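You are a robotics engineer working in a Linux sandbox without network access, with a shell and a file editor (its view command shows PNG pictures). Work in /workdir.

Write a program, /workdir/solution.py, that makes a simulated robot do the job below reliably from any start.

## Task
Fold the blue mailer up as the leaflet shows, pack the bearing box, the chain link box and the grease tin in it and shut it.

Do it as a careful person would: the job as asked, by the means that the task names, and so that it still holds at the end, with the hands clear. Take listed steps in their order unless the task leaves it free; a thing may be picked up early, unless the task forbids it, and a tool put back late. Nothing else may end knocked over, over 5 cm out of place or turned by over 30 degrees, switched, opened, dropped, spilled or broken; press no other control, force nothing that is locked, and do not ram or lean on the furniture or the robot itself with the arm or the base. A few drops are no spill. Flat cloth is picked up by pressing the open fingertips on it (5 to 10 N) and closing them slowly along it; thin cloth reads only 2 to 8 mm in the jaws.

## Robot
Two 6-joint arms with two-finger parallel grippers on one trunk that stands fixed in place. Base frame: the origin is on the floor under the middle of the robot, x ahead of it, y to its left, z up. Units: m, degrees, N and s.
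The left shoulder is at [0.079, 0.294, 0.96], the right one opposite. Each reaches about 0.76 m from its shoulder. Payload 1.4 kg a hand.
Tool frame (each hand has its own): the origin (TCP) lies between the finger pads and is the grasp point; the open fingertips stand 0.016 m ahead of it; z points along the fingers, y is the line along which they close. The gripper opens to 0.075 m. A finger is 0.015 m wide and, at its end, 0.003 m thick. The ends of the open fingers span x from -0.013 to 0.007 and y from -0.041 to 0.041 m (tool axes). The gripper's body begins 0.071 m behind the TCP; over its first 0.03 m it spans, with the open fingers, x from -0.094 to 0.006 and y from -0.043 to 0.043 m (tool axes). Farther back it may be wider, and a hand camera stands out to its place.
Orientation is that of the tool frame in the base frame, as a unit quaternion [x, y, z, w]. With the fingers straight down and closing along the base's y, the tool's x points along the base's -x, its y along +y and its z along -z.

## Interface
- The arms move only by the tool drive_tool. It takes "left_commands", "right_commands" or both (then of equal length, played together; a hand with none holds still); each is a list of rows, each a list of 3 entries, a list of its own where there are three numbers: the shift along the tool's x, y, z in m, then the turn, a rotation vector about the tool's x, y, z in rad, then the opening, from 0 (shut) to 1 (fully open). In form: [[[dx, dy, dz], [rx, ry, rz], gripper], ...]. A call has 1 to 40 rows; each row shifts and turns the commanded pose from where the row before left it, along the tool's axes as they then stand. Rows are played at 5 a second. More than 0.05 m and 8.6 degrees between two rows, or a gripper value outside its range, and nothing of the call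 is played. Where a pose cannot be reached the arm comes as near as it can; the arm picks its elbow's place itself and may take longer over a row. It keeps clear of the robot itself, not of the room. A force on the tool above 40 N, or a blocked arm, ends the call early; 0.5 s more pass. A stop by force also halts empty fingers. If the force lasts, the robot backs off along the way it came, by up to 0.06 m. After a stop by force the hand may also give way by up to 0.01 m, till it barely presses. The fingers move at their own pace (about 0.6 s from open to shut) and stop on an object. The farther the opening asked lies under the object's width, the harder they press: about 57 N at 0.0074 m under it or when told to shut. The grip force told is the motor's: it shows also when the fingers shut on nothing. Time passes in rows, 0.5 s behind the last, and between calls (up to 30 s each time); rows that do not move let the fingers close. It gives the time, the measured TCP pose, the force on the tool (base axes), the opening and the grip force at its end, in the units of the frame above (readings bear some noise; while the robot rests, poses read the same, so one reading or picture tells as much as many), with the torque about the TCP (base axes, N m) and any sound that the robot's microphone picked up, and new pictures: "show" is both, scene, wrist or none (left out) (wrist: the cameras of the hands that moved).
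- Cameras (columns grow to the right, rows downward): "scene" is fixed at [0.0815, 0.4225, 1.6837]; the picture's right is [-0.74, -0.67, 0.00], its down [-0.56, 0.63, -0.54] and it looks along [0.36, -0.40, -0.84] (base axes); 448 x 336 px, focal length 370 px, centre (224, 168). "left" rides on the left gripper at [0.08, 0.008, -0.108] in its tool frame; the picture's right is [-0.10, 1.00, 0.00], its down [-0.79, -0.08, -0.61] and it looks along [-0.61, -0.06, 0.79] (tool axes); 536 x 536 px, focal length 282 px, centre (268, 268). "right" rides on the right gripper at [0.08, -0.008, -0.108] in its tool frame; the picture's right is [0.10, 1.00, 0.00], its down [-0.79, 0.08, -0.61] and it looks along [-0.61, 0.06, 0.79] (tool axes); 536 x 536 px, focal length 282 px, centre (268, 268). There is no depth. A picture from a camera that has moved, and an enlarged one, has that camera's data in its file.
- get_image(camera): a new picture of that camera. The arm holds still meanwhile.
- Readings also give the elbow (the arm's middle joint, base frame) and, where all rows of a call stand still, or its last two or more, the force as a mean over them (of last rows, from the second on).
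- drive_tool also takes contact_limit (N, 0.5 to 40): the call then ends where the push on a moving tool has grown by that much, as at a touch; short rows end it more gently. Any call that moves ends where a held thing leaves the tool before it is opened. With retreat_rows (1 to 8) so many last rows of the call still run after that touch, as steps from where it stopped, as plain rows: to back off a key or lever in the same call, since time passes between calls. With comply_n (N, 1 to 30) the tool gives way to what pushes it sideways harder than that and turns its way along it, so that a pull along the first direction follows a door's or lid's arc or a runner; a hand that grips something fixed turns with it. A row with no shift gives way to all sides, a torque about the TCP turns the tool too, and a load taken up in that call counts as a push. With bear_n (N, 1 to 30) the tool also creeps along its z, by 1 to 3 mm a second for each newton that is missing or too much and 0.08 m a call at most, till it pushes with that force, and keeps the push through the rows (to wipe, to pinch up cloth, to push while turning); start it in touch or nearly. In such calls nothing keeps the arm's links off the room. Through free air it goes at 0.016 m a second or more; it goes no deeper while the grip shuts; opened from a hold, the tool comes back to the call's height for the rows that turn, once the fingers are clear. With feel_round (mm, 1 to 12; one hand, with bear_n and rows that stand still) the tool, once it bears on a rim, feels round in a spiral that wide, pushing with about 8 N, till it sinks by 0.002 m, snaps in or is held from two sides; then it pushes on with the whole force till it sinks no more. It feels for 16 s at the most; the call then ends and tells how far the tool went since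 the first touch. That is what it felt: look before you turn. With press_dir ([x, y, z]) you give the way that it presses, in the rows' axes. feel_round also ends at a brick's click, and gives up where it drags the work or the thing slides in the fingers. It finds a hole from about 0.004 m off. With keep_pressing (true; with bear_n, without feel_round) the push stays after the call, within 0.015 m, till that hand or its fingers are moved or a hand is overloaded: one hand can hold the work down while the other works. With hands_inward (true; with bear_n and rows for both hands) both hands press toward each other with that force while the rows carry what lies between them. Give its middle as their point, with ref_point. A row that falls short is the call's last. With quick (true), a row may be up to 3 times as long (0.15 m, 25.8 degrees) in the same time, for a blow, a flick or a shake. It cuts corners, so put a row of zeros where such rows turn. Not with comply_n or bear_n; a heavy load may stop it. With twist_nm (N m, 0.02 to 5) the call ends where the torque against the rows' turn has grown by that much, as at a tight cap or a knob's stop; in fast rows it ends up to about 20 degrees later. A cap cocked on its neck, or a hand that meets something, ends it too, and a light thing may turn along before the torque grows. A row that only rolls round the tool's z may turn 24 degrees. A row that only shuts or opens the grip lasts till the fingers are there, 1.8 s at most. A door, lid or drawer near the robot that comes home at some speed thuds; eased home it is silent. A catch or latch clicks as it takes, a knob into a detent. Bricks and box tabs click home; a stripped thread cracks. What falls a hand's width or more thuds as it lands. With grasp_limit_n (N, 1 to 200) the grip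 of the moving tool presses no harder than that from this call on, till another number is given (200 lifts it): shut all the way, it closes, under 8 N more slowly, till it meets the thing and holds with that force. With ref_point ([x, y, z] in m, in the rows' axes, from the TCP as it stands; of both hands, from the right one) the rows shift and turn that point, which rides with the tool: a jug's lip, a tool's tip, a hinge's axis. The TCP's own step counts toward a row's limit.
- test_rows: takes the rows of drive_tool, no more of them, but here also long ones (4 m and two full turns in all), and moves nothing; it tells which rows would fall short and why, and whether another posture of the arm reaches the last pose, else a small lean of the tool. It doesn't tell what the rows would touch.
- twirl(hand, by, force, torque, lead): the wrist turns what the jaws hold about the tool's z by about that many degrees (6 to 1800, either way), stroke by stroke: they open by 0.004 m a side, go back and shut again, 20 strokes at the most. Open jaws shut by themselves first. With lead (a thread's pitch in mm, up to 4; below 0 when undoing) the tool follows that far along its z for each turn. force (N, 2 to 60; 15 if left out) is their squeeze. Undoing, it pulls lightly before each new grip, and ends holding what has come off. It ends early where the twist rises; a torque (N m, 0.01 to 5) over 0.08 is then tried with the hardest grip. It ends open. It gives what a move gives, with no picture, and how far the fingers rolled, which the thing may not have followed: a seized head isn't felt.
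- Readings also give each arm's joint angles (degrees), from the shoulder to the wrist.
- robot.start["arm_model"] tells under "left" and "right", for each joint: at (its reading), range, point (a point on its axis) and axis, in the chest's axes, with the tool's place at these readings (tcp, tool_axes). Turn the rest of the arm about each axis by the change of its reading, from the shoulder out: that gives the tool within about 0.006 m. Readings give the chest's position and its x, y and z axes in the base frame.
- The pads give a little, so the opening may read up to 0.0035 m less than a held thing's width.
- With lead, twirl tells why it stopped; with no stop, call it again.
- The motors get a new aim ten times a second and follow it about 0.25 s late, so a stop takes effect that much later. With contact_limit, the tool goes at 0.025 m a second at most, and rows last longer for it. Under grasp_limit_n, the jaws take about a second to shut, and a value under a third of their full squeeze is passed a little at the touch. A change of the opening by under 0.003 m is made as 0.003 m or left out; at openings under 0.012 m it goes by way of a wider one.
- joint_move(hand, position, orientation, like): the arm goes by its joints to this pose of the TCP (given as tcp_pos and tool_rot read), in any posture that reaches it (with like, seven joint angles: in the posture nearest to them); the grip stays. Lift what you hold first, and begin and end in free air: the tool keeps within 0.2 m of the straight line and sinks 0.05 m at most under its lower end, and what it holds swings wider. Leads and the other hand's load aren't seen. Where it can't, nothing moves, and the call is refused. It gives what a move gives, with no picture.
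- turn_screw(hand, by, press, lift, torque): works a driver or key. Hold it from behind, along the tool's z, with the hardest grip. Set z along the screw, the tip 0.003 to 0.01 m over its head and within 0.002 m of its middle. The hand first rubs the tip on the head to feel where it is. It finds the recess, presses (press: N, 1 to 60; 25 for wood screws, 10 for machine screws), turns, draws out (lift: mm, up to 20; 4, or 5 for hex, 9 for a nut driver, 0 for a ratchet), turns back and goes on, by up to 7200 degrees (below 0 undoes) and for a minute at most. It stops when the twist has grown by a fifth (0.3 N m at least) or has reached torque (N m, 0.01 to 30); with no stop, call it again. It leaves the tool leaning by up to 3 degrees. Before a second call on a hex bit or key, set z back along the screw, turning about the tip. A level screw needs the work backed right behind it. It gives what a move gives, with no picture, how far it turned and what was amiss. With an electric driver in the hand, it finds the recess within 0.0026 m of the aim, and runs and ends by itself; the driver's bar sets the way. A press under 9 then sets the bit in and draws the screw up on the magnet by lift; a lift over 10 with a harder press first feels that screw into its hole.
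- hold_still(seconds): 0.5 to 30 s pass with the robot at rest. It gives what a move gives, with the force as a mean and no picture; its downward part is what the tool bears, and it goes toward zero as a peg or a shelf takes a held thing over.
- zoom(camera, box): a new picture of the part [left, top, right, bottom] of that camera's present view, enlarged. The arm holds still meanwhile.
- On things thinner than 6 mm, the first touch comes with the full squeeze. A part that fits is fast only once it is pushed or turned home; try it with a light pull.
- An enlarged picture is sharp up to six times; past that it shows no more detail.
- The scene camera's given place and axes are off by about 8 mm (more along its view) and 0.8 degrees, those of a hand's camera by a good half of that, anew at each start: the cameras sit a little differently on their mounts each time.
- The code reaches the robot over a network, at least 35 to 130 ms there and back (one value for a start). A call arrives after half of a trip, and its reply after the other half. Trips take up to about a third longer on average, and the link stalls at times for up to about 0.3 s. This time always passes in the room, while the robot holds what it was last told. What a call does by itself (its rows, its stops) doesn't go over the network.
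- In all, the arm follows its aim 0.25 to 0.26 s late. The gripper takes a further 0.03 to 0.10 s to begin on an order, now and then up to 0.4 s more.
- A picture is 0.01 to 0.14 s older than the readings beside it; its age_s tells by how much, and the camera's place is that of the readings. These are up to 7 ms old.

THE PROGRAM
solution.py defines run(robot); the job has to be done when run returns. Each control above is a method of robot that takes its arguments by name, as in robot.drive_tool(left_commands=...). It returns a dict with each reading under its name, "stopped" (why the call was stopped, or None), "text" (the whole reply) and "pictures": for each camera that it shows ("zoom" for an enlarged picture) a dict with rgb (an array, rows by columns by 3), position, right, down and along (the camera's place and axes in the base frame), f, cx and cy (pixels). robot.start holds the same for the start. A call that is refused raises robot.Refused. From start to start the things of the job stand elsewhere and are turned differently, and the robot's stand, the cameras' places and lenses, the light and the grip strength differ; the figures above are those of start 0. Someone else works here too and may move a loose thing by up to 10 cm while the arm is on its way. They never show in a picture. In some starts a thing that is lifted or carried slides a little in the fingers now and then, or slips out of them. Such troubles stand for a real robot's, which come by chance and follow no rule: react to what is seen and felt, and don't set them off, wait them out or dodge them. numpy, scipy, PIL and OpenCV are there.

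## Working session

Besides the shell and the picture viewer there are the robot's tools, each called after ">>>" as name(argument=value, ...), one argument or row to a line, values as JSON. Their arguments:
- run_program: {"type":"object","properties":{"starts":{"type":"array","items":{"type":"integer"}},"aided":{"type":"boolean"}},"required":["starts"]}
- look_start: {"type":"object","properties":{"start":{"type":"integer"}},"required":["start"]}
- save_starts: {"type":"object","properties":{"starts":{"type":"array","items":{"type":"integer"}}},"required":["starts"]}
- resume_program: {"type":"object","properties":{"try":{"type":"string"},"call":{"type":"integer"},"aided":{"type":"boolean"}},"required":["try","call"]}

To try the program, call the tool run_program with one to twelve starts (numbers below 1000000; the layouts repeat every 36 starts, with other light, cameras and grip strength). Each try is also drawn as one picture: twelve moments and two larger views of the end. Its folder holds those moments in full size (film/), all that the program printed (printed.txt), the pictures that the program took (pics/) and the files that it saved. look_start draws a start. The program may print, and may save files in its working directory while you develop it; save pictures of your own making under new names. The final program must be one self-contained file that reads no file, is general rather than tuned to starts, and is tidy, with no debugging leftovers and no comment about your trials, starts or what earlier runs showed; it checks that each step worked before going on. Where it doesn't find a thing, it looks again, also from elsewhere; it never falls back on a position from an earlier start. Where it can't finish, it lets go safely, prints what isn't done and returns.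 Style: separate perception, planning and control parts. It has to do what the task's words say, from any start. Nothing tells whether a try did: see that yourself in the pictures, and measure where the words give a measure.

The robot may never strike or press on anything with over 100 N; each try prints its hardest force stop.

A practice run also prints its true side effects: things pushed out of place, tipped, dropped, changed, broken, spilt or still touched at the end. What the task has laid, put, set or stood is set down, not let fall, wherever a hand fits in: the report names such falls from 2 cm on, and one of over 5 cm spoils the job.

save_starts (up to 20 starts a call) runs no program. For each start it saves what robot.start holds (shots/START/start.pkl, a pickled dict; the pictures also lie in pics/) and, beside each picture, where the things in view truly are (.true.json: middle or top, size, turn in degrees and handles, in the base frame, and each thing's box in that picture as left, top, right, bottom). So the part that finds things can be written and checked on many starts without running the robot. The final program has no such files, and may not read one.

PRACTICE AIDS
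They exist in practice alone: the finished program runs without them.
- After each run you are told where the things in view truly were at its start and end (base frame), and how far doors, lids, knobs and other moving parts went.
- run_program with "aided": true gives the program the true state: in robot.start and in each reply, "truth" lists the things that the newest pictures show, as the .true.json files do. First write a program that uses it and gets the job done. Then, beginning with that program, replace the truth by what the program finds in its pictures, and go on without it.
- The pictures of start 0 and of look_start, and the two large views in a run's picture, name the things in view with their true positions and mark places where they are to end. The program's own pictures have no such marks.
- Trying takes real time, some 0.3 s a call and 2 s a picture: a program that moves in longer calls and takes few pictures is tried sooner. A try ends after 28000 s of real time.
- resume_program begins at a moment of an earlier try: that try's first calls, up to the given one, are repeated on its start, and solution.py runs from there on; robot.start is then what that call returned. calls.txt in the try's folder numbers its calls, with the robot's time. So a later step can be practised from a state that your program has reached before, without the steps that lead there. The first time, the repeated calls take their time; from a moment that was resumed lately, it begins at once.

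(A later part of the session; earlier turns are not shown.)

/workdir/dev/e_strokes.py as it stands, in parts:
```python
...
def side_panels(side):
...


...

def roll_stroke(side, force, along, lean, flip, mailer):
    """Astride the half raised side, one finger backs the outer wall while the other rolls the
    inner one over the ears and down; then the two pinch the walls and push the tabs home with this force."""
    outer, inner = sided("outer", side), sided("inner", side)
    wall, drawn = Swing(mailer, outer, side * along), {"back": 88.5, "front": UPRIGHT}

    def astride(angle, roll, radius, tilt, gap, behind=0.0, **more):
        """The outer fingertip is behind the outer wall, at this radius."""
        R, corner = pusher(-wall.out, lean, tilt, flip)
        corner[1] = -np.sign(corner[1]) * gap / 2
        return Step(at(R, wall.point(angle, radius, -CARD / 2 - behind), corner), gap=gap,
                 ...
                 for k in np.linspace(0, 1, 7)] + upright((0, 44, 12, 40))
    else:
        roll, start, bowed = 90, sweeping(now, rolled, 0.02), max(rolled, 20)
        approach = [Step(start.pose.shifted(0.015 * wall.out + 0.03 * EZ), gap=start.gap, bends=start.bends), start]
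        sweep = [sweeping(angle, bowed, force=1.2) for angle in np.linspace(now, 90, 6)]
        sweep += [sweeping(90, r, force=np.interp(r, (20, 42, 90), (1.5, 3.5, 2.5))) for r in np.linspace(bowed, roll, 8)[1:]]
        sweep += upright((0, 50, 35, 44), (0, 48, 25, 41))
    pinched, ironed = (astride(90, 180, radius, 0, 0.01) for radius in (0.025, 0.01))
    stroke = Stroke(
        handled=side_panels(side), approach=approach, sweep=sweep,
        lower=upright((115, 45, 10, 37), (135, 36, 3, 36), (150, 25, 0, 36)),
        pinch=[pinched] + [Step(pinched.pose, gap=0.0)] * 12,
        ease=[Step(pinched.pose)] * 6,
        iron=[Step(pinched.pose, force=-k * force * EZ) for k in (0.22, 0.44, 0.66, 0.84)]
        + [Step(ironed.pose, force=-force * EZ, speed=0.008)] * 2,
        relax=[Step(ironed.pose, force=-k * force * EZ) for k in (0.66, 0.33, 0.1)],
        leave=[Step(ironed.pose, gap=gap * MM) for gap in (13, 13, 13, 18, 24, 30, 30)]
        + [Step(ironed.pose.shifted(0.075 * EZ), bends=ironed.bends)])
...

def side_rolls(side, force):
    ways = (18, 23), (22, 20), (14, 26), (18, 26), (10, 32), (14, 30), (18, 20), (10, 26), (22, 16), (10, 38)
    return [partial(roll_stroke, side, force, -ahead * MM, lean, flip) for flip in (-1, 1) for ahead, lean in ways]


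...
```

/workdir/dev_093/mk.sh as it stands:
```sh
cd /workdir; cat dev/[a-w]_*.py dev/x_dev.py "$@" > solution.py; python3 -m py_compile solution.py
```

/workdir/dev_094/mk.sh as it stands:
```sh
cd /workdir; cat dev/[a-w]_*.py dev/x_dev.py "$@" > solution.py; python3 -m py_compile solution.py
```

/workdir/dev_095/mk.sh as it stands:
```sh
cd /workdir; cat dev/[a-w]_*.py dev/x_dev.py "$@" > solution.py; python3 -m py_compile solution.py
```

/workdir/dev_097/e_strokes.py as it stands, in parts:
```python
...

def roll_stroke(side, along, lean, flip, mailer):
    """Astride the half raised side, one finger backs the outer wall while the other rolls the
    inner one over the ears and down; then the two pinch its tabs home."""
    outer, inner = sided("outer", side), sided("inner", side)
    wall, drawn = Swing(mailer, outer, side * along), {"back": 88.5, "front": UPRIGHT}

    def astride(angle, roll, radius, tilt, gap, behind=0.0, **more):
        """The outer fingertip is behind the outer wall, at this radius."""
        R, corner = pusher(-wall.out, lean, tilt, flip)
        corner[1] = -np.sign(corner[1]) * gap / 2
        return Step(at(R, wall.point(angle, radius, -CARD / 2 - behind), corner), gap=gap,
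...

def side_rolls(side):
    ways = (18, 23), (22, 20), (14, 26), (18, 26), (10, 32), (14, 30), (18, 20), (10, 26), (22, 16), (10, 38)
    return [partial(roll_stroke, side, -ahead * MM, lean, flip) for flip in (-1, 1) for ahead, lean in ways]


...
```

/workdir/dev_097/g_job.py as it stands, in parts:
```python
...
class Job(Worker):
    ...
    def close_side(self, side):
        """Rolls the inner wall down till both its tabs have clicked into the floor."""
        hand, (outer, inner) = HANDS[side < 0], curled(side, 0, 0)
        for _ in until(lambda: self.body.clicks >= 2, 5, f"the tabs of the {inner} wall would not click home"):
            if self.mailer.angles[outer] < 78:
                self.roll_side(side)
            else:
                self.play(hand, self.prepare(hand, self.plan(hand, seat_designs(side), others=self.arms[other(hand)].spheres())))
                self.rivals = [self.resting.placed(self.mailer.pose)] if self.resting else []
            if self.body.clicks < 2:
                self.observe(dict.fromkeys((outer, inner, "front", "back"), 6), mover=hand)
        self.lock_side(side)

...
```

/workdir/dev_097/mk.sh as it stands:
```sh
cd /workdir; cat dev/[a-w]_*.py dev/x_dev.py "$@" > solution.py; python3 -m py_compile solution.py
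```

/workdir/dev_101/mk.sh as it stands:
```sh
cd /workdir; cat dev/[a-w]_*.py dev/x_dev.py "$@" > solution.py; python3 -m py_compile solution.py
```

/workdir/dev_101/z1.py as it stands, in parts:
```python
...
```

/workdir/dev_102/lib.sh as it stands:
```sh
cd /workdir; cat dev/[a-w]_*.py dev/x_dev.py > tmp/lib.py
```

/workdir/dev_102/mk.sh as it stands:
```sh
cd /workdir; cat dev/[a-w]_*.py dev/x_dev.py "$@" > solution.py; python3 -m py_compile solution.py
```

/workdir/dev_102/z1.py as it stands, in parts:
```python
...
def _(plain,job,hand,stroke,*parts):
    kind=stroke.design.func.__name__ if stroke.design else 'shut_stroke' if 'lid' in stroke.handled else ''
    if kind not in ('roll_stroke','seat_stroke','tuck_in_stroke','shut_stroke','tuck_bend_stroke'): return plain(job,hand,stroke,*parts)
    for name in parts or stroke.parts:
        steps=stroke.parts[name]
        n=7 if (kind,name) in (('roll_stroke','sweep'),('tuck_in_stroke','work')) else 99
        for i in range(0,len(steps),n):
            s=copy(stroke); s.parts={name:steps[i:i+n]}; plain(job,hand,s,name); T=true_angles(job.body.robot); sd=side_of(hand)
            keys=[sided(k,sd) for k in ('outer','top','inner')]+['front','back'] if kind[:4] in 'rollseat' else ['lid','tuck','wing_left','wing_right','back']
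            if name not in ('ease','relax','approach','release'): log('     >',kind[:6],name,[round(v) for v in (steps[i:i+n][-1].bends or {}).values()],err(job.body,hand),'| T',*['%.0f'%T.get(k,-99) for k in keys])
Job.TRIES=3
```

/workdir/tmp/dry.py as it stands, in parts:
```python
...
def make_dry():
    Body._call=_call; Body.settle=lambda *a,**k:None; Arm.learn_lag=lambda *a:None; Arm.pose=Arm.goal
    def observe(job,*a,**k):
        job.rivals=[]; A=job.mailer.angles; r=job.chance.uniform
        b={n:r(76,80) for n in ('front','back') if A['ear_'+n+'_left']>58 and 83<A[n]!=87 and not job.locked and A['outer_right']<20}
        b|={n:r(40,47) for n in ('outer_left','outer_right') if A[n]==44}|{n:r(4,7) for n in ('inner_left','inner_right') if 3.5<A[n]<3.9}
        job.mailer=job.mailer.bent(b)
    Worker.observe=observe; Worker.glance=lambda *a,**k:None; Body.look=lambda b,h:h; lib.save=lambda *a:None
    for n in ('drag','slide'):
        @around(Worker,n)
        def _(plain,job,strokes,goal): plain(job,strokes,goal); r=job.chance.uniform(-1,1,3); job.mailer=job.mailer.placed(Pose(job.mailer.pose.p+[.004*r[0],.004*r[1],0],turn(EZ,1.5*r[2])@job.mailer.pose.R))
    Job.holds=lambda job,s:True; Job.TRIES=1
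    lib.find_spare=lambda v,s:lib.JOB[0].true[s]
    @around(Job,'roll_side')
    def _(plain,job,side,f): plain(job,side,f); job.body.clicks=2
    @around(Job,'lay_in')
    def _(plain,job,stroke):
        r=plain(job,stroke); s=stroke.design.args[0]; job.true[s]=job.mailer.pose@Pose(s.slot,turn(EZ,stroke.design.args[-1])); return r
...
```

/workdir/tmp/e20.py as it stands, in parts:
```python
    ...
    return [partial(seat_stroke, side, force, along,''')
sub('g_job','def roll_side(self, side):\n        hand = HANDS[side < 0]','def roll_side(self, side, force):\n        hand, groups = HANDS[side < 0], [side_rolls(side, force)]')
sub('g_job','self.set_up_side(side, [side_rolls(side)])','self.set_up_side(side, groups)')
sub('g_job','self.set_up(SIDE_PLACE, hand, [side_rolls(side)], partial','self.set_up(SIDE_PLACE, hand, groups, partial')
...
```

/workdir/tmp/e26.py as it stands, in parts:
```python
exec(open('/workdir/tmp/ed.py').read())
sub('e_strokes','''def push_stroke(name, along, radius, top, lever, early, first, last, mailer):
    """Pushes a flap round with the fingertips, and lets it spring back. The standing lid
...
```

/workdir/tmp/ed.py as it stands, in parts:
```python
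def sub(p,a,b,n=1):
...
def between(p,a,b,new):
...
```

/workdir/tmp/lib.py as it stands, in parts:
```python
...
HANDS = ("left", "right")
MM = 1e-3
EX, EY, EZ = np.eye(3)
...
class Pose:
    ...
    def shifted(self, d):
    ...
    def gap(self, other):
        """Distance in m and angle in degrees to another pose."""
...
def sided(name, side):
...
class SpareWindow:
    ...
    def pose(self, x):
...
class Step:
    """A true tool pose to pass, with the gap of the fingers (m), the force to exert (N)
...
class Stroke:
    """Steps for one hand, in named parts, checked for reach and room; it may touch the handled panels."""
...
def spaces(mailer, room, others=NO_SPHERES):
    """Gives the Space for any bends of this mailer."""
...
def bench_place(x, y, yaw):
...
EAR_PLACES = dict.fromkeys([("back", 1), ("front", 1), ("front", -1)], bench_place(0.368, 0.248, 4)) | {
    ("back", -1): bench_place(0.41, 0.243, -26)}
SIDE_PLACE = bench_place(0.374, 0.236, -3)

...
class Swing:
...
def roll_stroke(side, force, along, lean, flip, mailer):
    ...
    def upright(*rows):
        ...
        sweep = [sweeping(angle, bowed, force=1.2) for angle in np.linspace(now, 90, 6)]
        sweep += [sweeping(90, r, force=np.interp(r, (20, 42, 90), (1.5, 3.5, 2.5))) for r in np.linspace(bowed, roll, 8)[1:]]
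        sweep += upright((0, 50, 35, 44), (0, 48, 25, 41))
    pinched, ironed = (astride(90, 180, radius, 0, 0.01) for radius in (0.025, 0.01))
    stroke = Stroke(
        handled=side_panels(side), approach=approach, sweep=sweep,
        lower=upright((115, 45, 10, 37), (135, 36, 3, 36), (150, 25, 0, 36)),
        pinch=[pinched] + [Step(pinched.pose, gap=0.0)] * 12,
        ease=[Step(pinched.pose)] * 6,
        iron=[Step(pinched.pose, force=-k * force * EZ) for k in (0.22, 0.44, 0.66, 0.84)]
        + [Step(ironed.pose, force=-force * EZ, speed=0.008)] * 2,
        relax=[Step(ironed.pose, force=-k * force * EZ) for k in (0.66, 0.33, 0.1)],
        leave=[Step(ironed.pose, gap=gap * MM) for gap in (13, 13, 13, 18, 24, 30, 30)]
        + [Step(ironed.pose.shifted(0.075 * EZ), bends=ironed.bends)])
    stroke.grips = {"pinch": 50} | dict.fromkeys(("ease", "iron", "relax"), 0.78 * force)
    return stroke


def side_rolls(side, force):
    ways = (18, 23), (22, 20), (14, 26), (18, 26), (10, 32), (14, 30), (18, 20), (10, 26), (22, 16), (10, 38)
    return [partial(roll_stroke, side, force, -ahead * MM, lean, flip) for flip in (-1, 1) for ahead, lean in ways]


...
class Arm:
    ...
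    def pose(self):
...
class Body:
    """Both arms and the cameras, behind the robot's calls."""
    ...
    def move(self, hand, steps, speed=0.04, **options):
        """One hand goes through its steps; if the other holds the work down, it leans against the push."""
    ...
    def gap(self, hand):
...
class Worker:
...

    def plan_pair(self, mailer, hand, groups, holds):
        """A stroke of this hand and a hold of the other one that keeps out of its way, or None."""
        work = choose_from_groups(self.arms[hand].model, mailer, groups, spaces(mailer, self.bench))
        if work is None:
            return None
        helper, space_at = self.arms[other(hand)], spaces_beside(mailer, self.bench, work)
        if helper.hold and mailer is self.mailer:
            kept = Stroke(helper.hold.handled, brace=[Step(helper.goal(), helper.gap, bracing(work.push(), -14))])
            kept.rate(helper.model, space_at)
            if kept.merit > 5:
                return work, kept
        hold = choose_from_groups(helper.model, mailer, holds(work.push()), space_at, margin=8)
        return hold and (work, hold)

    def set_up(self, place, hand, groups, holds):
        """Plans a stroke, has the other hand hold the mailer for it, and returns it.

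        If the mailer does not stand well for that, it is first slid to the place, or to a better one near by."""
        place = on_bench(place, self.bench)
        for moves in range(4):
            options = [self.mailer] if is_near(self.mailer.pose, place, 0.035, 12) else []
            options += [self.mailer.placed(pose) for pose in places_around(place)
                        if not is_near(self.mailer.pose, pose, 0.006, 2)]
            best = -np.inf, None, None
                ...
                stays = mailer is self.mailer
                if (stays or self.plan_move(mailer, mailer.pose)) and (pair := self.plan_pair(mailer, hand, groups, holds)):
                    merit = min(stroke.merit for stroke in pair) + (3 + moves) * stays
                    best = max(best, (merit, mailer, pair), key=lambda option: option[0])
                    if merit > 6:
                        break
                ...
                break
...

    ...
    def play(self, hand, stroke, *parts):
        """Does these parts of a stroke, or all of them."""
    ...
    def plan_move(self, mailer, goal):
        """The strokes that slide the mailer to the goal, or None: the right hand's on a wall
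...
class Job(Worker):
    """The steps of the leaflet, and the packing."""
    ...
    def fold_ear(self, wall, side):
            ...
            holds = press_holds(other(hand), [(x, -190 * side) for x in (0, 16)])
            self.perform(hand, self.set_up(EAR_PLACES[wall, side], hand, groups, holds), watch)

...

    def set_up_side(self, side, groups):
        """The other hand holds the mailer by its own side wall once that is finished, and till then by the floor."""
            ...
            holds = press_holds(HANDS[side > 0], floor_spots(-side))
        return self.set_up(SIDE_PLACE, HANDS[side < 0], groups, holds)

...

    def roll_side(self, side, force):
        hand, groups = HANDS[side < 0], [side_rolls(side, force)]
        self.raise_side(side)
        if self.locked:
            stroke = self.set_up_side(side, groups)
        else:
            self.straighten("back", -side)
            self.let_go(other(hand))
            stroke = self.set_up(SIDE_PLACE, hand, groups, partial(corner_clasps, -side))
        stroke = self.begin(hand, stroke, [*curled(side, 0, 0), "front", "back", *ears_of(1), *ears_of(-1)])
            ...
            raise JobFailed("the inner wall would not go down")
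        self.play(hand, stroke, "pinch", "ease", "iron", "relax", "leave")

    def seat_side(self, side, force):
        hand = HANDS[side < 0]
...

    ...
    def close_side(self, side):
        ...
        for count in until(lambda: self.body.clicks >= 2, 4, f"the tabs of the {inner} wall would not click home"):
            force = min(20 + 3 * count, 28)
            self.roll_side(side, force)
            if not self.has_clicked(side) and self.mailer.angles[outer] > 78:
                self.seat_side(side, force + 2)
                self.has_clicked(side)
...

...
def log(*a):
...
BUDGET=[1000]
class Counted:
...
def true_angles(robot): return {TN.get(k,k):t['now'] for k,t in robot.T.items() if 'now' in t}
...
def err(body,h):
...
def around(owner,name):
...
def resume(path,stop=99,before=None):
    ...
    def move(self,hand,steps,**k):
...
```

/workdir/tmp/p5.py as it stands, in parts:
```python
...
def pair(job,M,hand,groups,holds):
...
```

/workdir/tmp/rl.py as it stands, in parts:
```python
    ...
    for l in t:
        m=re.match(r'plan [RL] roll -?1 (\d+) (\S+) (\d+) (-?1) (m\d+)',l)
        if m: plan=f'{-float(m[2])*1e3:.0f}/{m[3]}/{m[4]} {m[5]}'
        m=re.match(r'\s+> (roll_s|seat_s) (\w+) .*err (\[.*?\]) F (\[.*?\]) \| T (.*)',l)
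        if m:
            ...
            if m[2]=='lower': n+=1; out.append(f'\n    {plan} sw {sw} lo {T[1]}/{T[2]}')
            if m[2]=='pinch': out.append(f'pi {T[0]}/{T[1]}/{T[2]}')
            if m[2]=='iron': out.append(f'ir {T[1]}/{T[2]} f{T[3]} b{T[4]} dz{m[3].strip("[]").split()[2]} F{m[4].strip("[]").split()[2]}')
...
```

```bash
cd /workdir; cat > tmp/e27.py <<'E'
exec(open('/workdir/tmp/ed.py').read())
sub('e_strokes','SIDE_PLACE = bench_place(0.374, 0.236, -3)','SIDE_PLACE = bench_place(0.382, 0.237, 1)')
sub('e_strokes','''    ways = (18, 23), (22, 20), (14, 26), (18, 26), (10, 32), (14, 30), (18, 20), (10, 26), (22, 16), (10, 38)
''','''    ways = [(18, 23), (22, 20), (14, 26), (18, 26), (10, 32), (14, 30), (18, 20), (10, 26), (22, 16), (10, 38),
            (22, 26), (22, 30), (26, 26)]
''')
sub('e_strokes','''        ease=[Step(pinched.pose)] * 6,
''','''        reopen=upright((150, 25, 0, 36)) * 4,
        ease=[Step(pinched.pose, gap=0.0, force=-3 * EZ)] * 10,
''')
sub('e_strokes','''{"pinch": 50} | dict.fromkeys(("ease", "iron", "relax"), 0.78 * force)''','''{"pinch": 50, "ease": 4} | dict.fromkeys(("iron", "relax"), 0.78 * force)''')
sub('g_job','''        self.play(hand, stroke, "pinch", "ease", "iron", "relax", "leave")
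''','''        self.play(hand, stroke, "pinch")
        for _ in range(2):
            if self.body.gap(hand) > 0.011:         # the tabs have stuck on the floor, short of their slots
                self.play(hand, stroke, "reopen", "pinch")
        self.play(hand, stroke, "ease", "iron", "relax", "leave")
''')
sub('g_job','''    def plan_pair(self, mailer, hand, groups, holds):''','''    def plan_pair(self, mailer, hand, groups, holds, margin):''')
sub('g_job','''groups, spaces(mailer, self.bench))
        if work is None:''','''groups, spaces(mailer, self.bench), margin)
        if work is None:''')
sub('g_job','''    def set_up(self, place, hand, groups, holds):
        """Plans a stroke, has the other hand hold the mailer for it, and returns it.
''','''    def set_up(self, place, hand, groups, holds, margin=4):
        """Plans a stroke, if it can with this margin, has the other hand hold the mailer for it, and returns it.
''')
sub('g_job','''                if (stays or self.plan_move(mailer, mailer.pose)) and (pair := self.plan_pair(mailer, hand, groups, holds)):
                    merit = min(stroke.merit for stroke in pair) + (3 + moves) * stays
''','''                if not (stays or self.plan_move(mailer, mailer.pose)):
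                    continue
                if pair := self.plan_pair(mailer, hand, groups, holds, margin):
                    merit = min(pair[0].merit + 4 - margin, pair[1].merit) + (3 + moves) * stays
''')
sub('g_job','''self.set_up(EAR_PLACES[wall, side], hand, groups, holds), watch)''','''self.set_up(EAR_PLACES[wall, side], hand, groups, holds, margin=9), watch)''')
sub('g_job','''    def set_up_side(self, side, groups):''','''    def set_up_side(self, side, groups, **more):''')
sub('g_job','''self.set_up(SIDE_PLACE, HANDS[side < 0], groups, holds)''','''self.set_up(SIDE_PLACE, HANDS[side < 0], groups, holds, **more)''')
sub('g_job','''            stroke = self.set_up_side(side, groups)
        else:''','''            stroke = self.set_up_side(side, groups, margin=8)
        else:''')
sub('g_job','''partial(corner_clasps, -side))''','''partial(corner_clasps, -side), margin=8)''')
s=open('/workdir/dev/z1.py').read()
s=s.replace("if name not in ('ease','relax','approach','release')","if name not in ('relax','approach','release')").replace("'| T',","'g%.1f/%.0f'%(1e3*job.body.gap(hand),job.body.reply[hand+'_finger_force']),'| T',")
open('/workdir/dev/z1.py','w').write(s)
s=open('/workdir/tmp/rl.py').read()
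s=s.replace(r"F (\[.*?\]) \| T (.*)",r"F (\[.*?\]) (?:g\S+ )?\| T (.*)").replace("""out.append(f'pi {T[0]}/{T[1]}/{T[2]}')""","""out.append(f'pi {T[1]}/{T[2]}'+''.join(re.findall(r' g\\d\\S+',l)))
            if m[2]=='ease': out.append(f'ea {T[1]}/{T[2]}'+''.join(re.findall(r' g\\d\\S+',l)))""")
open('/workdir/tmp/rl.py','w').write(s)
E
python3 tmp/e27.py; grep "STAGE s09" runs/101_start94/log.txt; cat > dev/z7.py <<'E'
Job.TRIES=1; BUDGET[0]=130
run=resume('101_start94/s09',11)
E
sh dev/mk.sh dev/z1.py dev/z7.py
```

```text
STAGE s09 roll in the right side wall #324 t896
```

>>> resume_program(
  try="101_start94",
  call=324,
  aided=true,
)

```text
start 94: the program ran to its end; ended at 1114 s after 94 calls; force stops 0; side effects: spares mailer right side is still touched; spares mailer right inner is still touched; picture: runs/104_start94/film.png
truly, at the start (base frame, m): blue mailer middle [0.364, 0.139, 0.741], turned -87.0 degrees; bearing box middle [0.376, -0.298, 0.752], turned -177.0 degrees; blue mailer inside top [0.368, 0.14, 0.743], turned -87.0 degrees; chain link box middle [0.377, -0.224, 0.752], turned 176.0 degrees; grease tin middle [0.378, -0.152, 0.753], turned 180.0 degrees; spares tray middle [0.377, -0.224, 0.745], turned 180.0 degrees; blue mailer right inner wall middle [0.373, -0.054, 0.741], turned to 0.0 degrees (shut 90.0, open 0.0); blue mailer right wall top middle [0.372, -0.02, 0.741], turned to 0.0 degrees (shut 90.0, open 0.0); blue mailer right outer wall middle [0.37, 0.015, 0.741], turned to -0.0 degrees (shut 90.0, open 0.0); mailer leaflet middle [0.611, -0.228, 0.873], turned -86.0 degrees; blue mailer front wall middle [0.277, 0.135, 0.741], turned to 0.0 degrees (shut 90.0, open 0.0); blue mailer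 right front ear middle [0.283, 0.021, 0.741], turned to -0.0 degrees (shut 90.0, open 0.0); blue mailer right back ear middle [0.456, 0.029, 0.741], turned to 0.0 degrees (shut 90.0, open 0.0); blue mailer left front ear middle [0.272, 0.25, 0.741], turned to -0.0 degrees (shut 90.0, open 0.0); blue mailer left outer wall middle [0.358, 0.264, 0.741], turned to -0.0 degrees (shut 90.0, open 0.0); blue mailer back wall middle [0.452, 0.143, 0.741], turned to -0.0 degrees (shut 90.0, open 0.0)
truly, at the end (base frame, m): blue mailer middle [0.389, 0.242, 0.741], turned -90.0 degrees; bearing box middle [0.376, -0.298, 0.752], turned -177.0 degrees; blue mailer inside top [0.393, 0.242, 0.743], turned -90.0 degrees; chain link box middle [0.377, -0.224, 0.752], turned 176.0 degrees; grease tin middle [0.378, -0.152, 0.753], turned 180.0 degrees; blue mailer right wall top middle [0.389, 0.153, 0.805], turned to 82.0 degrees (shut 90.0, open 0.0); blue mailer right inner wall middle [0.389, 0.156, 0.774], turned to 98.4 degrees (shut 90.0, open 0.0); blue mailer right outer wall middle [0.389, 0.149, 0.773], turned to 90.4 degrees (shut 90.0, open 0.0); blue mailer right front ear middle [0.357, 0.152, 0.772], turned to 90.0 degrees (shut 90.0, open 0.0); blue mailer left wall top middle [0.388, 0.332, 0.805], turned to 83.9 degrees (shut 90.0, open 0.0); blue mailer left front ear middle [0.356, 0.332, 0.772], turned to 89.5 degrees (shut 90.0, open 0.0); blue mailer left inner wall middle [0.388, 0.329, 0.774], turned to 95.4 degrees (shut 90.0, open 0.0); blue mailer left outer wall middle [0.388, 0.336, 0.773], turned to 89.6 degrees (shut 90.0, open 0.0); blue mailer left lid wing middle [0.448, 0.348, 0.86], turned to 0.0 degrees (shut 90.0, open 0.0); blue mailer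 right lid wing middle [0.449, 0.137, 0.86], turned to 0.0 degrees (shut 90.0, open 0.0); blue mailer front wall middle [0.332, 0.242, 0.773], turned to 88.8 degrees (shut 90.0, open 0.0)
truly, parts that move: blue mailer right inner wall turns from 90 (shut) to 0 (open) degrees: 0 at the start, -0.2 to 111.2 on the way, 98.4 at the end; blue mailer right wall top turns from 90 (shut) to 0 (open) degrees: 0 at the start, -0.2 to 98.7 on the way, 82 at the end; blue mailer right outer wall turns from 90 (shut) to 0 (open) degrees: -0 at the start, -2.2 to 90.4 on the way, 90.4 at the end; blue mailer front wall turns from 90 (shut) to 0 (open) degrees: 0 at the start, 0 to 149.7 on the way, 88.8 at the end; blue mailer right front ear turns from 90 (shut) to 0 (open) degrees: -0 at the start, -29.6 to 170.6 on the way, 90 at the end; blue mailer right back ear turns from 90 (shut) to 0 (open) degrees: 0 at the start, -35.4 to 169.9 on the way, 90 at the end; blue mailer left front ear turns from 90 (shut) to 0 (open) degrees: -0 at the start, -32.5 to 166.2 on the way, 89.5 at the end; blue mailer left outer wall turns from 90 (shut) to 0 (open) degrees: -0 at the start, -0 to 90.4 on the way, 89.6 at the end
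```

```bash
cd /workdir; grep -v "see#" runs/104_start94/log.txt | grep -v "^      #" | cut -c1-150 | head -70
```

```text
STAGE s09 roll in the right side wall #324 t896
plan L draw back 1 31 -1 m16 
plan R press right [-0.008 -0.04  0  ] (28, 0, 0) m7 
plan R press right [-0.008 -0.025 0  ] (28, -25, -45) m16 
plan L draw back 1 31 -1 m16 
plan R roll -1 20 -0.018 26 -1 m13 
plan L clasp front 0.065 -34 1 m10 
     > roll_s sweep [90, 15, 88, 88] err [-1  1  1] F [-3 -5  1] g28.8/0 | T 90 20 10 88 86
     > roll_s sweep [90, 45, 88, 88] err [ 8 -3  1] F [ 2 -1  0] g45.6/0 | T 90 64 12 88 86
     > roll_s sweep [90, 45, 88, 88] err [ 4 -3 -1] F [-1 -4  2] g42.8/0 | T 90 79 10 88 86
     > roll_s lower [90, 75, 88, 88] err [1 0 4] F [-1 -2  3] g36.3/1 | T 90 99 41 88 86
     > roll_s pinch [] err [ 5 -1  3] F [3 4 2] g8.4/45 | T 90 69 111 88 86
     > roll_s ease [] err [ 2 -1  0] F [3 5 3] g8.4/45 | T 90 69 111 88 86
     > roll_s iron [] err [-1 -1  8] F [-2 -3 21] g8.4/45 | T 90 69 111 88 86
     > roll_s leave [90, 90, 88, 88] err [ 1 -2 -4] F [1 0 0] g29.8/0 | T 52 53 63 88 86
plan R roll -1 23 -0.01 32 -1 m14 
plan L clasp front 0.065 -34 1 m10 
     > roll_s sweep [90, 64, 88, 88] err [ 0  0 -2] F [-2 -5  1] g40.0/0 | T 90 52 63 88 85
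     > roll_s sweep [90, 64, 88, 88] err [-1 -5 -8] F [-3 -4  2] g40.0/0 | T 84 60 73 89 85
     > roll_s lower [90, 75, 88, 88] err [ -3  -4 -10] F [-2 -6  1] g36.0/0 | T 88 70 85 89 85
     > roll_s pinch [] err [-2 -2 -9] F [ 2  4 -1] g8.4/45 | T 90 69 111 89 85
     > roll_s ease [] err [ -4  -2 -11] F [2 5 0] g9.3/7 | T 90 70 110 89 85
     > roll_s iron [] err [-8 -2 -3] F [-2 -1 16] g9.0/16 | T 90 72 108 89 85
     > roll_s leave [90, 90, 88, 88] err [ 0 -3 -6] F [-1 -1 -2] g29.8/0 | T 90 76 103 89 85
plan R seat -1 25 -0.005 34 0 -1 m18 
   SOUND 396 click, click
     > seat_s work [] err [-4 -2 -6] F [ 0  2 16] g0.0/38 | T 90 81 98 89 85
     > seat_s leave [] err [ 0 -1  1] F [ 0  0 -1] g0.0/38 | T 90 81 98 89 85
STAGE s10 roll in the left side wall #399 t1062
plan L roll 1 20 -0.018 23 -1 m16 
plan R clasp outer_right 0.01 34 -1 m15 
     > roll_s sweep [90, 15, 88, 88] err [-2 -1 -2] F [-1  2  3] g28.5/0 | T 90 22 12 89 88
     > roll_s sweep [90, 45, 88, 88] err [ 6  2 -2] F [2 3 1] g43.7/1 | T 90 72 8 89 88
     > roll_s sweep [90, 45, 88, 88] err [ 2  2 -3] F [2 1 2] g40.6/0 | T 90 87 9 89 88
     > roll_s lower [90, 75, 88, 88] err [-1  1 -4] F [1 0 3] g36.0/0 | T 90 99 48 89 88
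     > roll_s pinch [] err [ 0  0 -2] F [-3  0  2] g8.4/45 | T 90 72 108 87 88
     > roll_s ease [] err [-1  0 -3] F [-3  0  3] g8.4/45 | T 90 72 108 87 88
   SOUND 414 click, click
     > roll_s iron [] err [-4 -1 -7] F [ 0  0 21] g9.3/17 | T 90 84 96 89 88
     > roll_s leave [90, 90, 88, 88] err [-3 -1 -5] F [ 0  0 -2] g30.1/0 | T 90 84 95 89 88
STAGE s11 pack the spares #418 t1114
```

```bash
cd /workdir; grep -n "      #\|> roll" runs/104_start94/log.txt | sed -n 14,40p | cut -c1-120; sed -n '368,378p;384,392p;410,416p' runs/104_start94/calls.txt | cut -c1-260
```

```text
30:     > roll_s sweep [90, 45, 88, 88] err [ 4 -3 -1] F [-1 -4  2] g42.8/0 | T 90 79 10 88 86
31:      #361 innerR=41 topR=99
32:     > roll_s lower [90, 75, 88, 88] err [1 0 4] F [-1 -2  3] g36.3/1 | T 90 99 41 88 86
33:      #362 innerR=111 topR=69 M=[0.386, 0.243, 0.742] -1 t0
34:     > roll_s pinch [] err [ 5 -1  3] F [3 4 2] g8.4/45 | T 90 69 111 88 86
35:     > roll_s ease [] err [ 2 -1  0] F [3 5 3] g8.4/45 | T 90 69 111 88 86
36:     > roll_s iron [] err [-1 -1  8] F [-2 -3 21] g8.4/45 | T 90 69 111 88 86
37:      #366 ebR=88 innerR=63 outerR=52 topR=53
38:     > roll_s leave [90, 90, 88, 88] err [ 1 -2 -4] F [1 0 0] g29.8/0 | T 52 53 63 88 86
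44:      #371 front=85
48:      #375 front=88
50:      #378 ebR=99 outerR=56
51:      #381 ebR=91 outerR=90
52:     > roll_s sweep [90, 64, 88, 88] err [ 0  0 -2] F [-2 -5  1] g40.0/0 | T 90 52 63 88 85
53:      #382 innerR=73 outerR=84 topR=60
54:     > roll_s sweep [90, 64, 88, 88] err [-1 -5 -8] F [-3 -4  2] g40.0/0 | T 84 60 73 89 85
55:      #383 innerR=85 outerR=88 topR=70
56:     > roll_s lower [90, 75, 88, 88] err [ -3  -4 -10] F [-2 -6  1] g36.0/0 | T 88 70 85 89 85
57:      #384 innerR=111
58:     > roll_s pinch [] err [-2 -2 -9] F [ 2  4 -1] g8.4/45 | T 90 69 111 89 85
59:     > roll_s ease [] err [ -4  -2 -11] F [2 5 0] g9.3/7 | T 90 70 110 89 85
60:     > roll_s iron [] err [-8 -2 -3] F [-2 -1 16] g9.0/16 | T 90 72 108 89 85
61:      #387 innerR=108
62:      #388 innerR=103 topR=76
63:     > roll_s leave [90, 90, 88, 88] err [ 0 -3 -6] F [-1 -1 -2] g29.8/0 | T 90 76 103 89 85
68:      #396 innerR=98 topR=81
78:      #408 ebL=90 innerL=12 outerL=90 topL=22
368 1002.5 s get_image
369 1006.9 s drive_tool
370 1007.0 s get_image
371 1011.8 s drive_tool
372 1013.9 s drive_tool
373 1014.0 s get_image
374 1016.4 s drive_tool
375 1019.4 s drive_tool
376 1022.2 s drive_tool
377 1022.2 s get_image
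378 1024.7 s drive_tool
384 1037.8 s drive_tool
385 1040.6 s drive_tool
386 1044.3 s drive_tool
387 1045.7 s drive_tool
388 1050.5 s drive_tool
389 1050.5 s get_image
390 1050.5 s get_image
391 1052.5 s drive_tool
392 1052.5 s get_image
410 1092.8 s drive_tool
411 1097.7 s drive_tool
412 1101.2 s drive_tool
413 1104.0 s drive_tool
414 1107.8 s drive_tool
415 1109.1 s drive_tool
416 1113.9 s drive_tool
```

```bash
cd /workdir; cat > dev/z8.py <<'E'
Job.TRIES=1; BUDGET[0]=130
def st(job,hand,tag):
    T=true_angles(job.body.robot); r=job.body.reply
    log('  X',job.body.robot.n,tag,'g%.1f/%.0f'%(1e3*job.body.gap(hand),r[hand+'_finger_force']),err(job.body,hand),'T',*['%.1f'%T[sided(k,-1)] for k in ('outer','top','inner')])
@around(Worker,'play')
def _(plain,job,hand,stroke,*parts):
    if parts[:1]!=('ease',): return plain(job,hand,stroke,*parts)
    B=job.body; P=stroke.parts['pinch'][-1].pose; low=stroke.parts['iron'][-1].pose
    def hold(n,limit,gap=0.0,force=0,pose=P,speed=None):
        B.move(hand,[Step(pose,gap=gap,force=-force*EZ,speed=speed)]*n,grasp_limit_n=limit); st(job,hand,f'n{n} lim{limit} gap{gap} f{force}')
    def again(limit):
        plain(job,hand,stroke,'reopen'); st(job,hand,'reopen'); stroke.grips['pinch']=limit; plain(job,hand,stroke,'pinch'); st(job,hand,f'pinch{limit}')
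    st(job,hand,'start'); open('text1.txt','w').write(B.reply['text'])
    hold(5,4); open('text2.txt','w').write(B.reply['text']); hold(5,4); hold(5,5); hold(5,8); hold(5,16)
    again(30); hold(5,4); hold(5,4); hold(5,5)
    again(20); hold(5,4); hold(5,4)
    again(12); hold(5,4); hold(5,4)
    again(40); hold(5,40,gap=0.008); hold(5,40,gap=0.008)
    again(8); hold(5,4)
    raise SystemExit
run=resume('101_start94/s09',11)
E
sh dev/mk.sh dev/z8.py
```

```text
(no output)
```

>>> resume_program(
  try="101_start94",
  call=324,
  aided=true,
)

```text
start 94: the program ran to its end; ended at 1038 s after 54 calls; force stops 0; side effects: spares mailer front is still touched; spares mailer right side is still touched; spares mailer right inner is still touched; picture: runs/105_start94/film.png
truly, at the start (base frame, m): blue mailer middle [0.364, 0.139, 0.741], turned -87.0 degrees; bearing box middle [0.376, -0.298, 0.752], turned -177.0 degrees; blue mailer inside top [0.368, 0.14, 0.743], turned -87.0 degrees; chain link box middle [0.377, -0.224, 0.752], turned 176.0 degrees; grease tin middle [0.378, -0.152, 0.753], turned 180.0 degrees; spares tray middle [0.377, -0.224, 0.745], turned 180.0 degrees; blue mailer right inner wall middle [0.373, -0.054, 0.741], turned to 0.0 degrees (shut 90.0, open 0.0); blue mailer right wall top middle [0.372, -0.02, 0.741], turned to 0.0 degrees (shut 90.0, open 0.0); blue mailer right outer wall middle [0.37, 0.015, 0.741], turned to -0.0 degrees (shut 90.0, open 0.0); mailer leaflet middle [0.611, -0.228, 0.873], turned -86.0 degrees; blue mailer front wall middle [0.277, 0.135, 0.741], turned to 0.0 degrees (shut 90.0, open 0.0); blue mailer right front ear middle [0.283, 0.021, 0.741], turned to -0.0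 degrees (shut 90.0, open 0.0); blue mailer right back ear middle [0.456, 0.029, 0.741], turned to 0.0 degrees (shut 90.0, open 0.0); blue mailer left front ear middle [0.272, 0.25, 0.741], turned to -0.0 degrees (shut 90.0, open 0.0); blue mailer left outer wall middle [0.358, 0.264, 0.741], turned to -0.0 degrees (shut 90.0, open 0.0); blue mailer back wall middle [0.452, 0.143, 0.741], turned to -0.0 degrees (shut 90.0, open 0.0)
truly, at the end (base frame, m): blue mailer middle [0.387, 0.242, 0.742], turned -91.0 degrees; bearing box middle [0.376, -0.298, 0.752], turned -177.0 degrees; blue mailer inside top [0.391, 0.242, 0.743], turned -91.0 degrees; chain link box middle [0.377, -0.224, 0.752], turned 176.0 degrees; grease tin middle [0.378, -0.152, 0.753], turned 180.0 degrees; blue mailer right front ear middle [0.353, 0.152, 0.772], turned to 89.8 degrees (shut 90.0, open 0.0); blue mailer right inner wall middle [0.386, 0.155, 0.775], turned to 103.7 degrees (shut 90.0, open 0.0); blue mailer right outer wall middle [0.386, 0.149, 0.773], turned to 90.3 degrees (shut 90.0, open 0.0); blue mailer right wall top middle [0.386, 0.152, 0.805], turned to 76.5 degrees (shut 90.0, open 0.0); blue mailer left front ear middle [0.356, 0.332, 0.772], turned to 89.2 degrees (shut 90.0, open 0.0); blue mailer right back ear middle [0.42, 0.151, 0.773], turned to 89.8 degrees (shut 90.0, open 0.0); blue mailer front wall middle [0.329, 0.242, 0.773], turned to 88.2 degrees (shut 90.0, open 0.0); blue mailer left outer wall middle [0.388, 0.36, 0.762], turned to 39.1 degrees (shut 90.0, open 0.0); blue mailer left wall top middle [0.389, 0.386, 0.784], turned to 3.9 degrees (shut 90.0, open 0.0); blue mailer left back ear middle [0.422, 0.333, 0.773], turned to 86.1 degrees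 (shut 90.0, open 0.0); blue mailer left inner wall middle [0.389, 0.411, 0.808], turned to 1.3 degrees (shut 90.0, open 0.0)
truly, parts that move: blue mailer right inner wall turns from 90 (shut) to 0 (open) degrees: 0 at the start, 0 to 111.6 on the way, 103.7 at the end; blue mailer right wall top turns from 90 (shut) to 0 (open) degrees: 0 at the start, 0 to 98.8 on the way, 76.5 at the end; blue mailer right outer wall turns from 90 (shut) to 0 (open) degrees: -0 at the start, -0 to 90.4 on the way, 90.3 at the end; blue mailer front wall turns from 90 (shut) to 0 (open) degrees: 0 at the start, 0 to 88.6 on the way, 88.2 at the end; blue mailer right front ear turns from 90 (shut) to 0 (open) degrees: -0 at the start, -0 to 91.6 on the way, 89.8 at the end; blue mailer right back ear turns from 90 (shut) to 0 (open) degrees: 0 at the start, 0 to 91.1 on the way, 89.8 at the end; blue mailer left front ear turns from 90 (shut) to 0 (open) degrees: -0 at the start, -0 to 89.3 on the way, 89.2 at the end; blue mailer left outer wall turns from 90 (shut) to 0 (open) degrees: -0 at the start, -0 to 39.3 on the way, 39.1 at the end
```

```bash
cd /workdir; grep "  X\|SOUND\|FAIL\|STOP" runs/105_start94/log.txt | cut -c1-150; grep -v "^left_\|^right_\|^chest" runs/105_start94/text2.txt | cut -c1-300 | head
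```

```text
  X 353 start g8.4/45 err [ 2 -2 -2] F [ 1  0 -3] T 90.0 68.6 111.5
  X 354 n5 lim4 gap0.0 f0 g8.4/46 err [ 2 -2 -4] F [ 3  6 -1] T 90.0 68.5 111.5
  X 355 n5 lim4 gap0.0 f0 g8.4/45 err [ 2 -2 -4] F [ 2  4 -1] T 90.0 68.5 111.5
  X 356 n5 lim5 gap0.0 f0 g8.4/46 err [ 2 -2 -4] F [ 3  5 -2] T 90.0 68.5 111.5
  X 357 n5 lim8 gap0.0 f0 g8.4/45 err [ 2 -1 -3] F [ 3  5 -2] T 90.0 68.5 111.6
  X 358 n5 lim16 gap0.0 f0 g8.4/46 err [ 1 -2 -4] F [ 4  4 -1] T 90.0 68.4 111.6
  X 359 reopen g35.7/0 err [-2 -2 -8] F [-2 -6  0] T 87.7 68.2 84.2
  X 360 pinch30 g8.7/37 err [ 1 -4 -9] F [1 0 0] T 90.3 68.5 111.5
  X 361 n5 lim4 gap0.0 f0 g8.7/38 err [ -1  -2 -10] F [2 6 1] T 90.2 68.4 111.6
  X 362 n5 lim4 gap0.0 f0 g8.7/37 err [  0  -3 -10] F [2 6 0] T 90.2 68.4 111.6
  X 363 n5 lim5 gap0.0 f0 g8.7/37 err [ 0 -3 -9] F [ 3  6 -1] T 90.2 68.4 111.6
  X 364 reopen g35.7/0 err [ -3  -9 -11] F [-2 -5 -1] T 89.8 69.6 108.1
  X 365 pinch20 g8.7/37 err [ 0 -3 -3] F [2 5 0] T 90.3 69.0 111.1
  X 366 n5 lim4 gap0.0 f0 g8.7/36 err [-2 -3 -5] F [ 0  1 -2] T 90.3 68.9 111.1
  X 367 n5 lim4 gap0.0 f0 g8.7/36 err [-2 -3 -5] F [ 0  2 -1] T 90.3 68.9 111.1
  X 368 reopen g35.7/0 err [-2 -3 -8] F [-4 -5  1] T 87.8 67.6 85.4
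  X 369 pinch12 g9.0/15 err [ 1 -4 -1] F [-1 -1  0] T 90.2 73.2 107.0
  X 370 n5 lim4 gap0.0 f0 g9.3/7 err [-2 -3 -3] F [-1 -1  1] T 90.1 73.2 106.9
  X 371 n5 lim4 gap0.0 f0 g9.3/7 err [-2 -3 -3] F [-2 -2  0] T 90.0 73.2 106.9
  X 372 reopen g36.0/0 err [ -3  -9 -11] F [-2 -6  1] T 89.7 74.3 104.8
  X 373 pinch40 g8.7/38 err [ 0 -3 -3] F [-1 -1 -1] T 90.1 76.0 104.3
  X 374 n5 lim40 gap0.008 f0 g8.7/38 err [-2 -3 -5] F [0 2 0] T 90.1 75.9 104.3
  X 375 n5 lim40 gap0.008 f0 g8.7/37 err [-2 -3 -5] F [-1  1  0] T 90.1 75.9 104.4
  X 376 reopen g35.7/0 err [ -5  -9 -12] F [-3 -6  1] T 89.7 75.8 103.3
  X 377 pinch8 g9.3/11 err [-1 -4 -4] F [2 0 0] T 90.3 76.6 103.6
  X 378 n5 lim4 gap0.0 f0 g8.7/38 err [-2 -3 -6] F [0 3 1] T 90.3 76.5 103.7
time_s: 979.5
right joints allow a turn about the tool's z of: [50.0, -180.0]
```

```bash
cd /workdir; cat > tmp/e28.py <<'E'
exec(open('/workdir/tmp/ed.py').read())
sub('e_strokes','''def roll_stroke(side, force, along, lean, flip, mailer):
    """Astride the half raised side, one finger backs the outer wall while the other rolls the
    inner one over the ears and down; then the two pinch the walls and push the tabs home with this force."""''',
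'''def roll_stroke(side, along, lean, flip, mailer):
    """Astride the half raised side, one finger backs the outer wall while the other rolls the inner one over the
    ears and down. A hard pinch sets the creases; a light one then lets the tabs sink into their slots."""''')
between('e_strokes','''    stroke = Stroke(
        handled=side_panels(side), approach=approach, sweep=sweep,''','def side_rolls','''    pinch = [pinched] + [Step(pinched.pose, gap=0.0)] * 12
    stroke = Stroke(
        handled=side_panels(side), approach=approach, sweep=sweep,
        lower=upright((115, 45, 10, 37), (135, 36, 3, 36), (150, 25, 0, 36)),
        pinch=pinch, reopen=upright((150, 25, 0, 36)) * 4, nip=pinch,
        iron=[Step(pinched.pose, force=-force * EZ) for force in (4, 9, 13, 17)]
        + [Step(ironed.pose, force=-20 * EZ, speed=0.008)] * 2,
        relax=[Step(ironed.pose, force=-force * EZ) for force in (13, 7, 2)],
        leave=[Step(ironed.pose, gap=gap * MM) for gap in (13, 13, 13, 18, 24, 30, 30)]
        + [Step(ironed.pose.shifted(0.075 * EZ), bends=ironed.bends)])
    stroke.grips = {"pinch": 50} | dict.fromkeys(("nip", "iron", "relax"), 12)
    return stroke


''')
sub('e_strokes','def side_rolls(side, force):','def side_rolls(side):')
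sub('e_strokes','partial(roll_stroke, side, force, -ahead','partial(roll_stroke, side, -ahead')
sub('g_job','''    def roll_side(self, side, force):
        hand, groups = HANDS[side < 0], [side_rolls(side, force)]''','''    def roll_side(self, side):
        hand, groups = HANDS[side < 0], [side_rolls(side)]''')
between('g_job','''        self.play(hand, stroke, "pinch")
''','''    def seat_side''','''        self.play(hand, stroke, "pinch", "reopen", "nip")
        for _ in range(2):
            if self.body.gap(hand) > 0.011:         # the tabs have stuck on the floor, short of their slots
                self.play(hand, stroke, "reopen", "pinch", "reopen", "nip")
        self.play(hand, stroke, "iron", "relax", "leave")

''')
sub('g_job','''            force = min(20 + 3 * count, 28)
            self.roll_side(side, force)
''','''            self.roll_side(side)
''')
sub('g_job','self.seat_side(side, force + 2)','self.seat_side(side, min(22 + 3 * count, 28))')
s=open('/workdir/tmp/rl.py').read()
s=s.replace(r"roll -?1 (\d+) (\S+)",r"roll -?1( \d+)? (\S+)").replace("m[2]=='ease'","m[2]=='nip'").replace("f'ea ","f'nip ")
open('/workdir/tmp/rl.py','w').write(s)
s=open('/workdir/tmp/dry.py').read()
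s=s.replace("def _(plain,job,side,f): plain(job,side,f)","Body.gap=lambda *a:0.009\n    def _(plain,job,side): plain(job,side)").replace("    @around(Job,'roll_side')\n    Body.gap=lambda *a:0.009\n","    Body.gap=lambda *a:0.009\n    @around(Job,'roll_side')\n")
open('/workdir/tmp/dry.py','w').write(s)
E
python3 tmp/e28.py; sed -n '/^def roll_stroke/,/^def draw_stroke/p' dev/e_strokes.py | tail -28; sh dev/mk.sh dev/z1.py dev/z7.py; sh dev/lib.sh; (cd tmp; rm -rf st; timeout 400 python3 r4.py 13 2>&1 | tail -3 | cut -c1-200)
```

```text
    else:
        roll, start, bowed = 90, sweeping(now, rolled, 0.02), max(rolled, 20)
        approach = [Step(start.pose.shifted(0.015 * wall.out + 0.03 * EZ), gap=start.gap, bends=start.bends), start]
        sweep = [sweeping(angle, bowed, force=1.2) for angle in np.linspace(now, 90, 6)]
        sweep += [sweeping(90, r, force=np.interp(r, (20, 42, 90), (1.5, 3.5, 2.5))) for r in np.linspace(bowed, roll, 8)[1:]]
        sweep += upright((0, 50, 35, 44), (0, 48, 25, 41))
    pinched, ironed = (astride(90, 180, radius, 0, 0.01) for radius in (0.025, 0.01))
    pinch = [pinched] + [Step(pinched.pose, gap=0.0)] * 12
    stroke = Stroke(
        handled=side_panels(side), approach=approach, sweep=sweep,
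        lower=upright((115, 45, 10, 37), (135, 36, 3, 36), (150, 25, 0, 36)),
        pinch=pinch, reopen=upright((150, 25, 0, 36)) * 4, nip=pinch,
        iron=[Step(pinched.pose, force=-force * EZ) for force in (4, 9, 13, 17)]
        + [Step(ironed.pose, force=-20 * EZ, speed=0.008)] * 2,
        relax=[Step(ironed.pose, force=-force * EZ) for force in (13, 7, 2)],
        leave=[Step(ironed.pose, gap=gap * MM) for gap in (13, 13, 13, 18, 24, 30, 30)]
        + [Step(ironed.pose.shifted(0.075 * EZ), bends=ironed.bends)])
    stroke.grips = {"pinch": 50} | dict.fromkeys(("nip", "iron", "relax"), 12)
    return stroke


def side_rolls(side):
    ways = [(18, 23), (22, 20), (14, 26), (18, 26), (10, 32), (14, 30), (18, 20), (10, 26), (22, 16), (10, 38),
            (22, 26), (22, 30), (26, 26)]
    return [partial(roll_stroke, side, -ahead * MM, lean, flip) for flip in (-1, 1) for ahead, lean in ways]


def draw_stroke(wall, side, lean, flip, mailer):
13 ok 99s calls 258 moves 7 low []
```

>>> resume_program(
  try="101_start94",
  call=324,
  aided=true,
)

```text
start 94: the program ran to its end; ended at 1059 s after 60 calls; force stops 0; side effects: spares mailer right side is still touched; spares mailer right inner is still touched; picture: runs/106_start94/film.png
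truly, at the start (base frame, m): blue mailer middle [0.364, 0.139, 0.741], turned -87.0 degrees; bearing box middle [0.376, -0.298, 0.752], turned -177.0 degrees; blue mailer inside top [0.368, 0.14, 0.743], turned -87.0 degrees; chain link box middle [0.377, -0.224, 0.752], turned 176.0 degrees; grease tin middle [0.378, -0.152, 0.753], turned 180.0 degrees; spares tray middle [0.377, -0.224, 0.745], turned 180.0 degrees; blue mailer right inner wall middle [0.373, -0.054, 0.741], turned to 0.0 degrees (shut 90.0, open 0.0); blue mailer right wall top middle [0.372, -0.02, 0.741], turned to 0.0 degrees (shut 90.0, open 0.0); blue mailer right outer wall middle [0.37, 0.015, 0.741], turned to -0.0 degrees (shut 90.0, open 0.0); mailer leaflet middle [0.611, -0.228, 0.873], turned -86.0 degrees; blue mailer front wall middle [0.277, 0.135, 0.741], turned to 0.0 degrees (shut 90.0, open 0.0); blue mailer right front ear middle [0.283, 0.021, 0.741], turned to -0.0 degrees (shut 90.0, open 0.0); blue mailer right back ear middle [0.456, 0.029, 0.741], turned to 0.0 degrees (shut 90.0, open 0.0); blue mailer left front ear middle [0.272, 0.25, 0.741], turned to -0.0 degrees (shut 90.0, open 0.0); blue mailer left outer wall middle [0.358, 0.264, 0.741], turned to -0.0 degrees (shut 90.0, open 0.0); blue mailer back wall middle [0.452, 0.143, 0.741], turned to -0.0 degrees (shut 90.0, open 0.0)
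truly, at the end (base frame, m): blue mailer middle [0.386, 0.24, 0.741], turned -91.0 degrees; bearing box middle [0.376, -0.298, 0.752], turned -177.0 degrees; blue mailer inside top [0.39, 0.24, 0.743], turned -91.0 degrees; chain link box middle [0.377, -0.224, 0.752], turned 176.0 degrees; grease tin middle [0.378, -0.152, 0.753], turned 180.0 degrees; blue mailer right front ear middle [0.352, 0.151, 0.772], turned to 89.8 degrees (shut 90.0, open 0.0); blue mailer right inner wall middle [0.384, 0.154, 0.775], turned to 99.6 degrees (shut 90.0, open 0.0); blue mailer right outer wall middle [0.384, 0.147, 0.773], turned to 90.3 degrees (shut 90.0, open 0.0); blue mailer right wall top middle [0.384, 0.151, 0.805], turned to 80.8 degrees (shut 90.0, open 0.0); blue mailer left wall top middle [0.387, 0.331, 0.805], turned to 80.2 degrees (shut 90.0, open 0.0); blue mailer left inner wall middle [0.387, 0.327, 0.775], turned to 99.0 degrees (shut 90.0, open 0.0); blue mailer left front ear middle [0.355, 0.331, 0.772], turned to 89.5 degrees (shut 90.0, open 0.0); blue mailer left outer wall middle [0.387, 0.334, 0.773], turned to 89.6 degrees (shut 90.0, open 0.0); blue mailer left lid wing middle [0.447, 0.344, 0.86], turned to 0.0 degrees (shut 90.0, open 0.0); blue mailer front wall middle [0.328, 0.241, 0.773], turned to 88.9 degrees (shut 90.0, open 0.0); blue mailer right lid wing middle [0.443, 0.134, 0.86], turned to 0.0 degrees (shut 90.0, open 0.0)
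truly, parts that move: blue mailer right inner wall turns from 90 (shut) to 0 (open) degrees: 0 at the start, 0 to 111.6 on the way, 99.6 at the end; blue mailer right wall top turns from 90 (shut) to 0 (open) degrees: 0 at the start, 0 to 99.3 on the way, 80.8 at the end; blue mailer right outer wall turns from 90 (shut) to 0 (open) degrees: -0 at the start, -0 to 90.4 on the way, 90.3 at the end; blue mailer front wall turns from 90 (shut) to 0 (open) degrees: 0 at the start, 0 to 88.9 on the way, 88.9 at the end; blue mailer right front ear turns from 90 (shut) to 0 (open) degrees: -0 at the start, -0 to 91.6 on the way, 89.8 at the end; blue mailer right back ear turns from 90 (shut) to 0 (open) degrees: 0 at the start, 0 to 91.1 on the way, 89.8 at the end; blue mailer left front ear turns from 90 (shut) to 0 (open) degrees: -0 at the start, -0 to 90 on the way, 89.5 at the end; blue mailer left outer wall turns from 90 (shut) to 0 (open) degrees: -0 at the start, -0 to 90.4 on the way, 89.6 at the end
```

```bash
cd /workdir; python3 tmp/rl.py s09 106;  python3 tmp/rl.py s10 106; tail -2 runs/106_start94/log.txt | cut -c1-200
```

```text
start94 
    18/26/-1 m14 sw 79/9 lo 99/44 pi 81/85 g17.0/40 nip 79/89 g18.3/9 pi 68/112 g8.4/45 nip 69/111 g9.0/10 ** ir 80/100 f88 b86 dz-8 F15 lv 90/81/99
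start94 
    18/23/-1 m14 sw 87/9 lo 100/46 pi 74/107 g8.7/48 ** nip 80/100 g9.3/10 ir 80/100 f89 b88 dz-11 F18 lv 90/80/99
  see#384 [0.383 0.234] -2 s0.91/263 
STAGE s11 pack the spares #384 t1059
```

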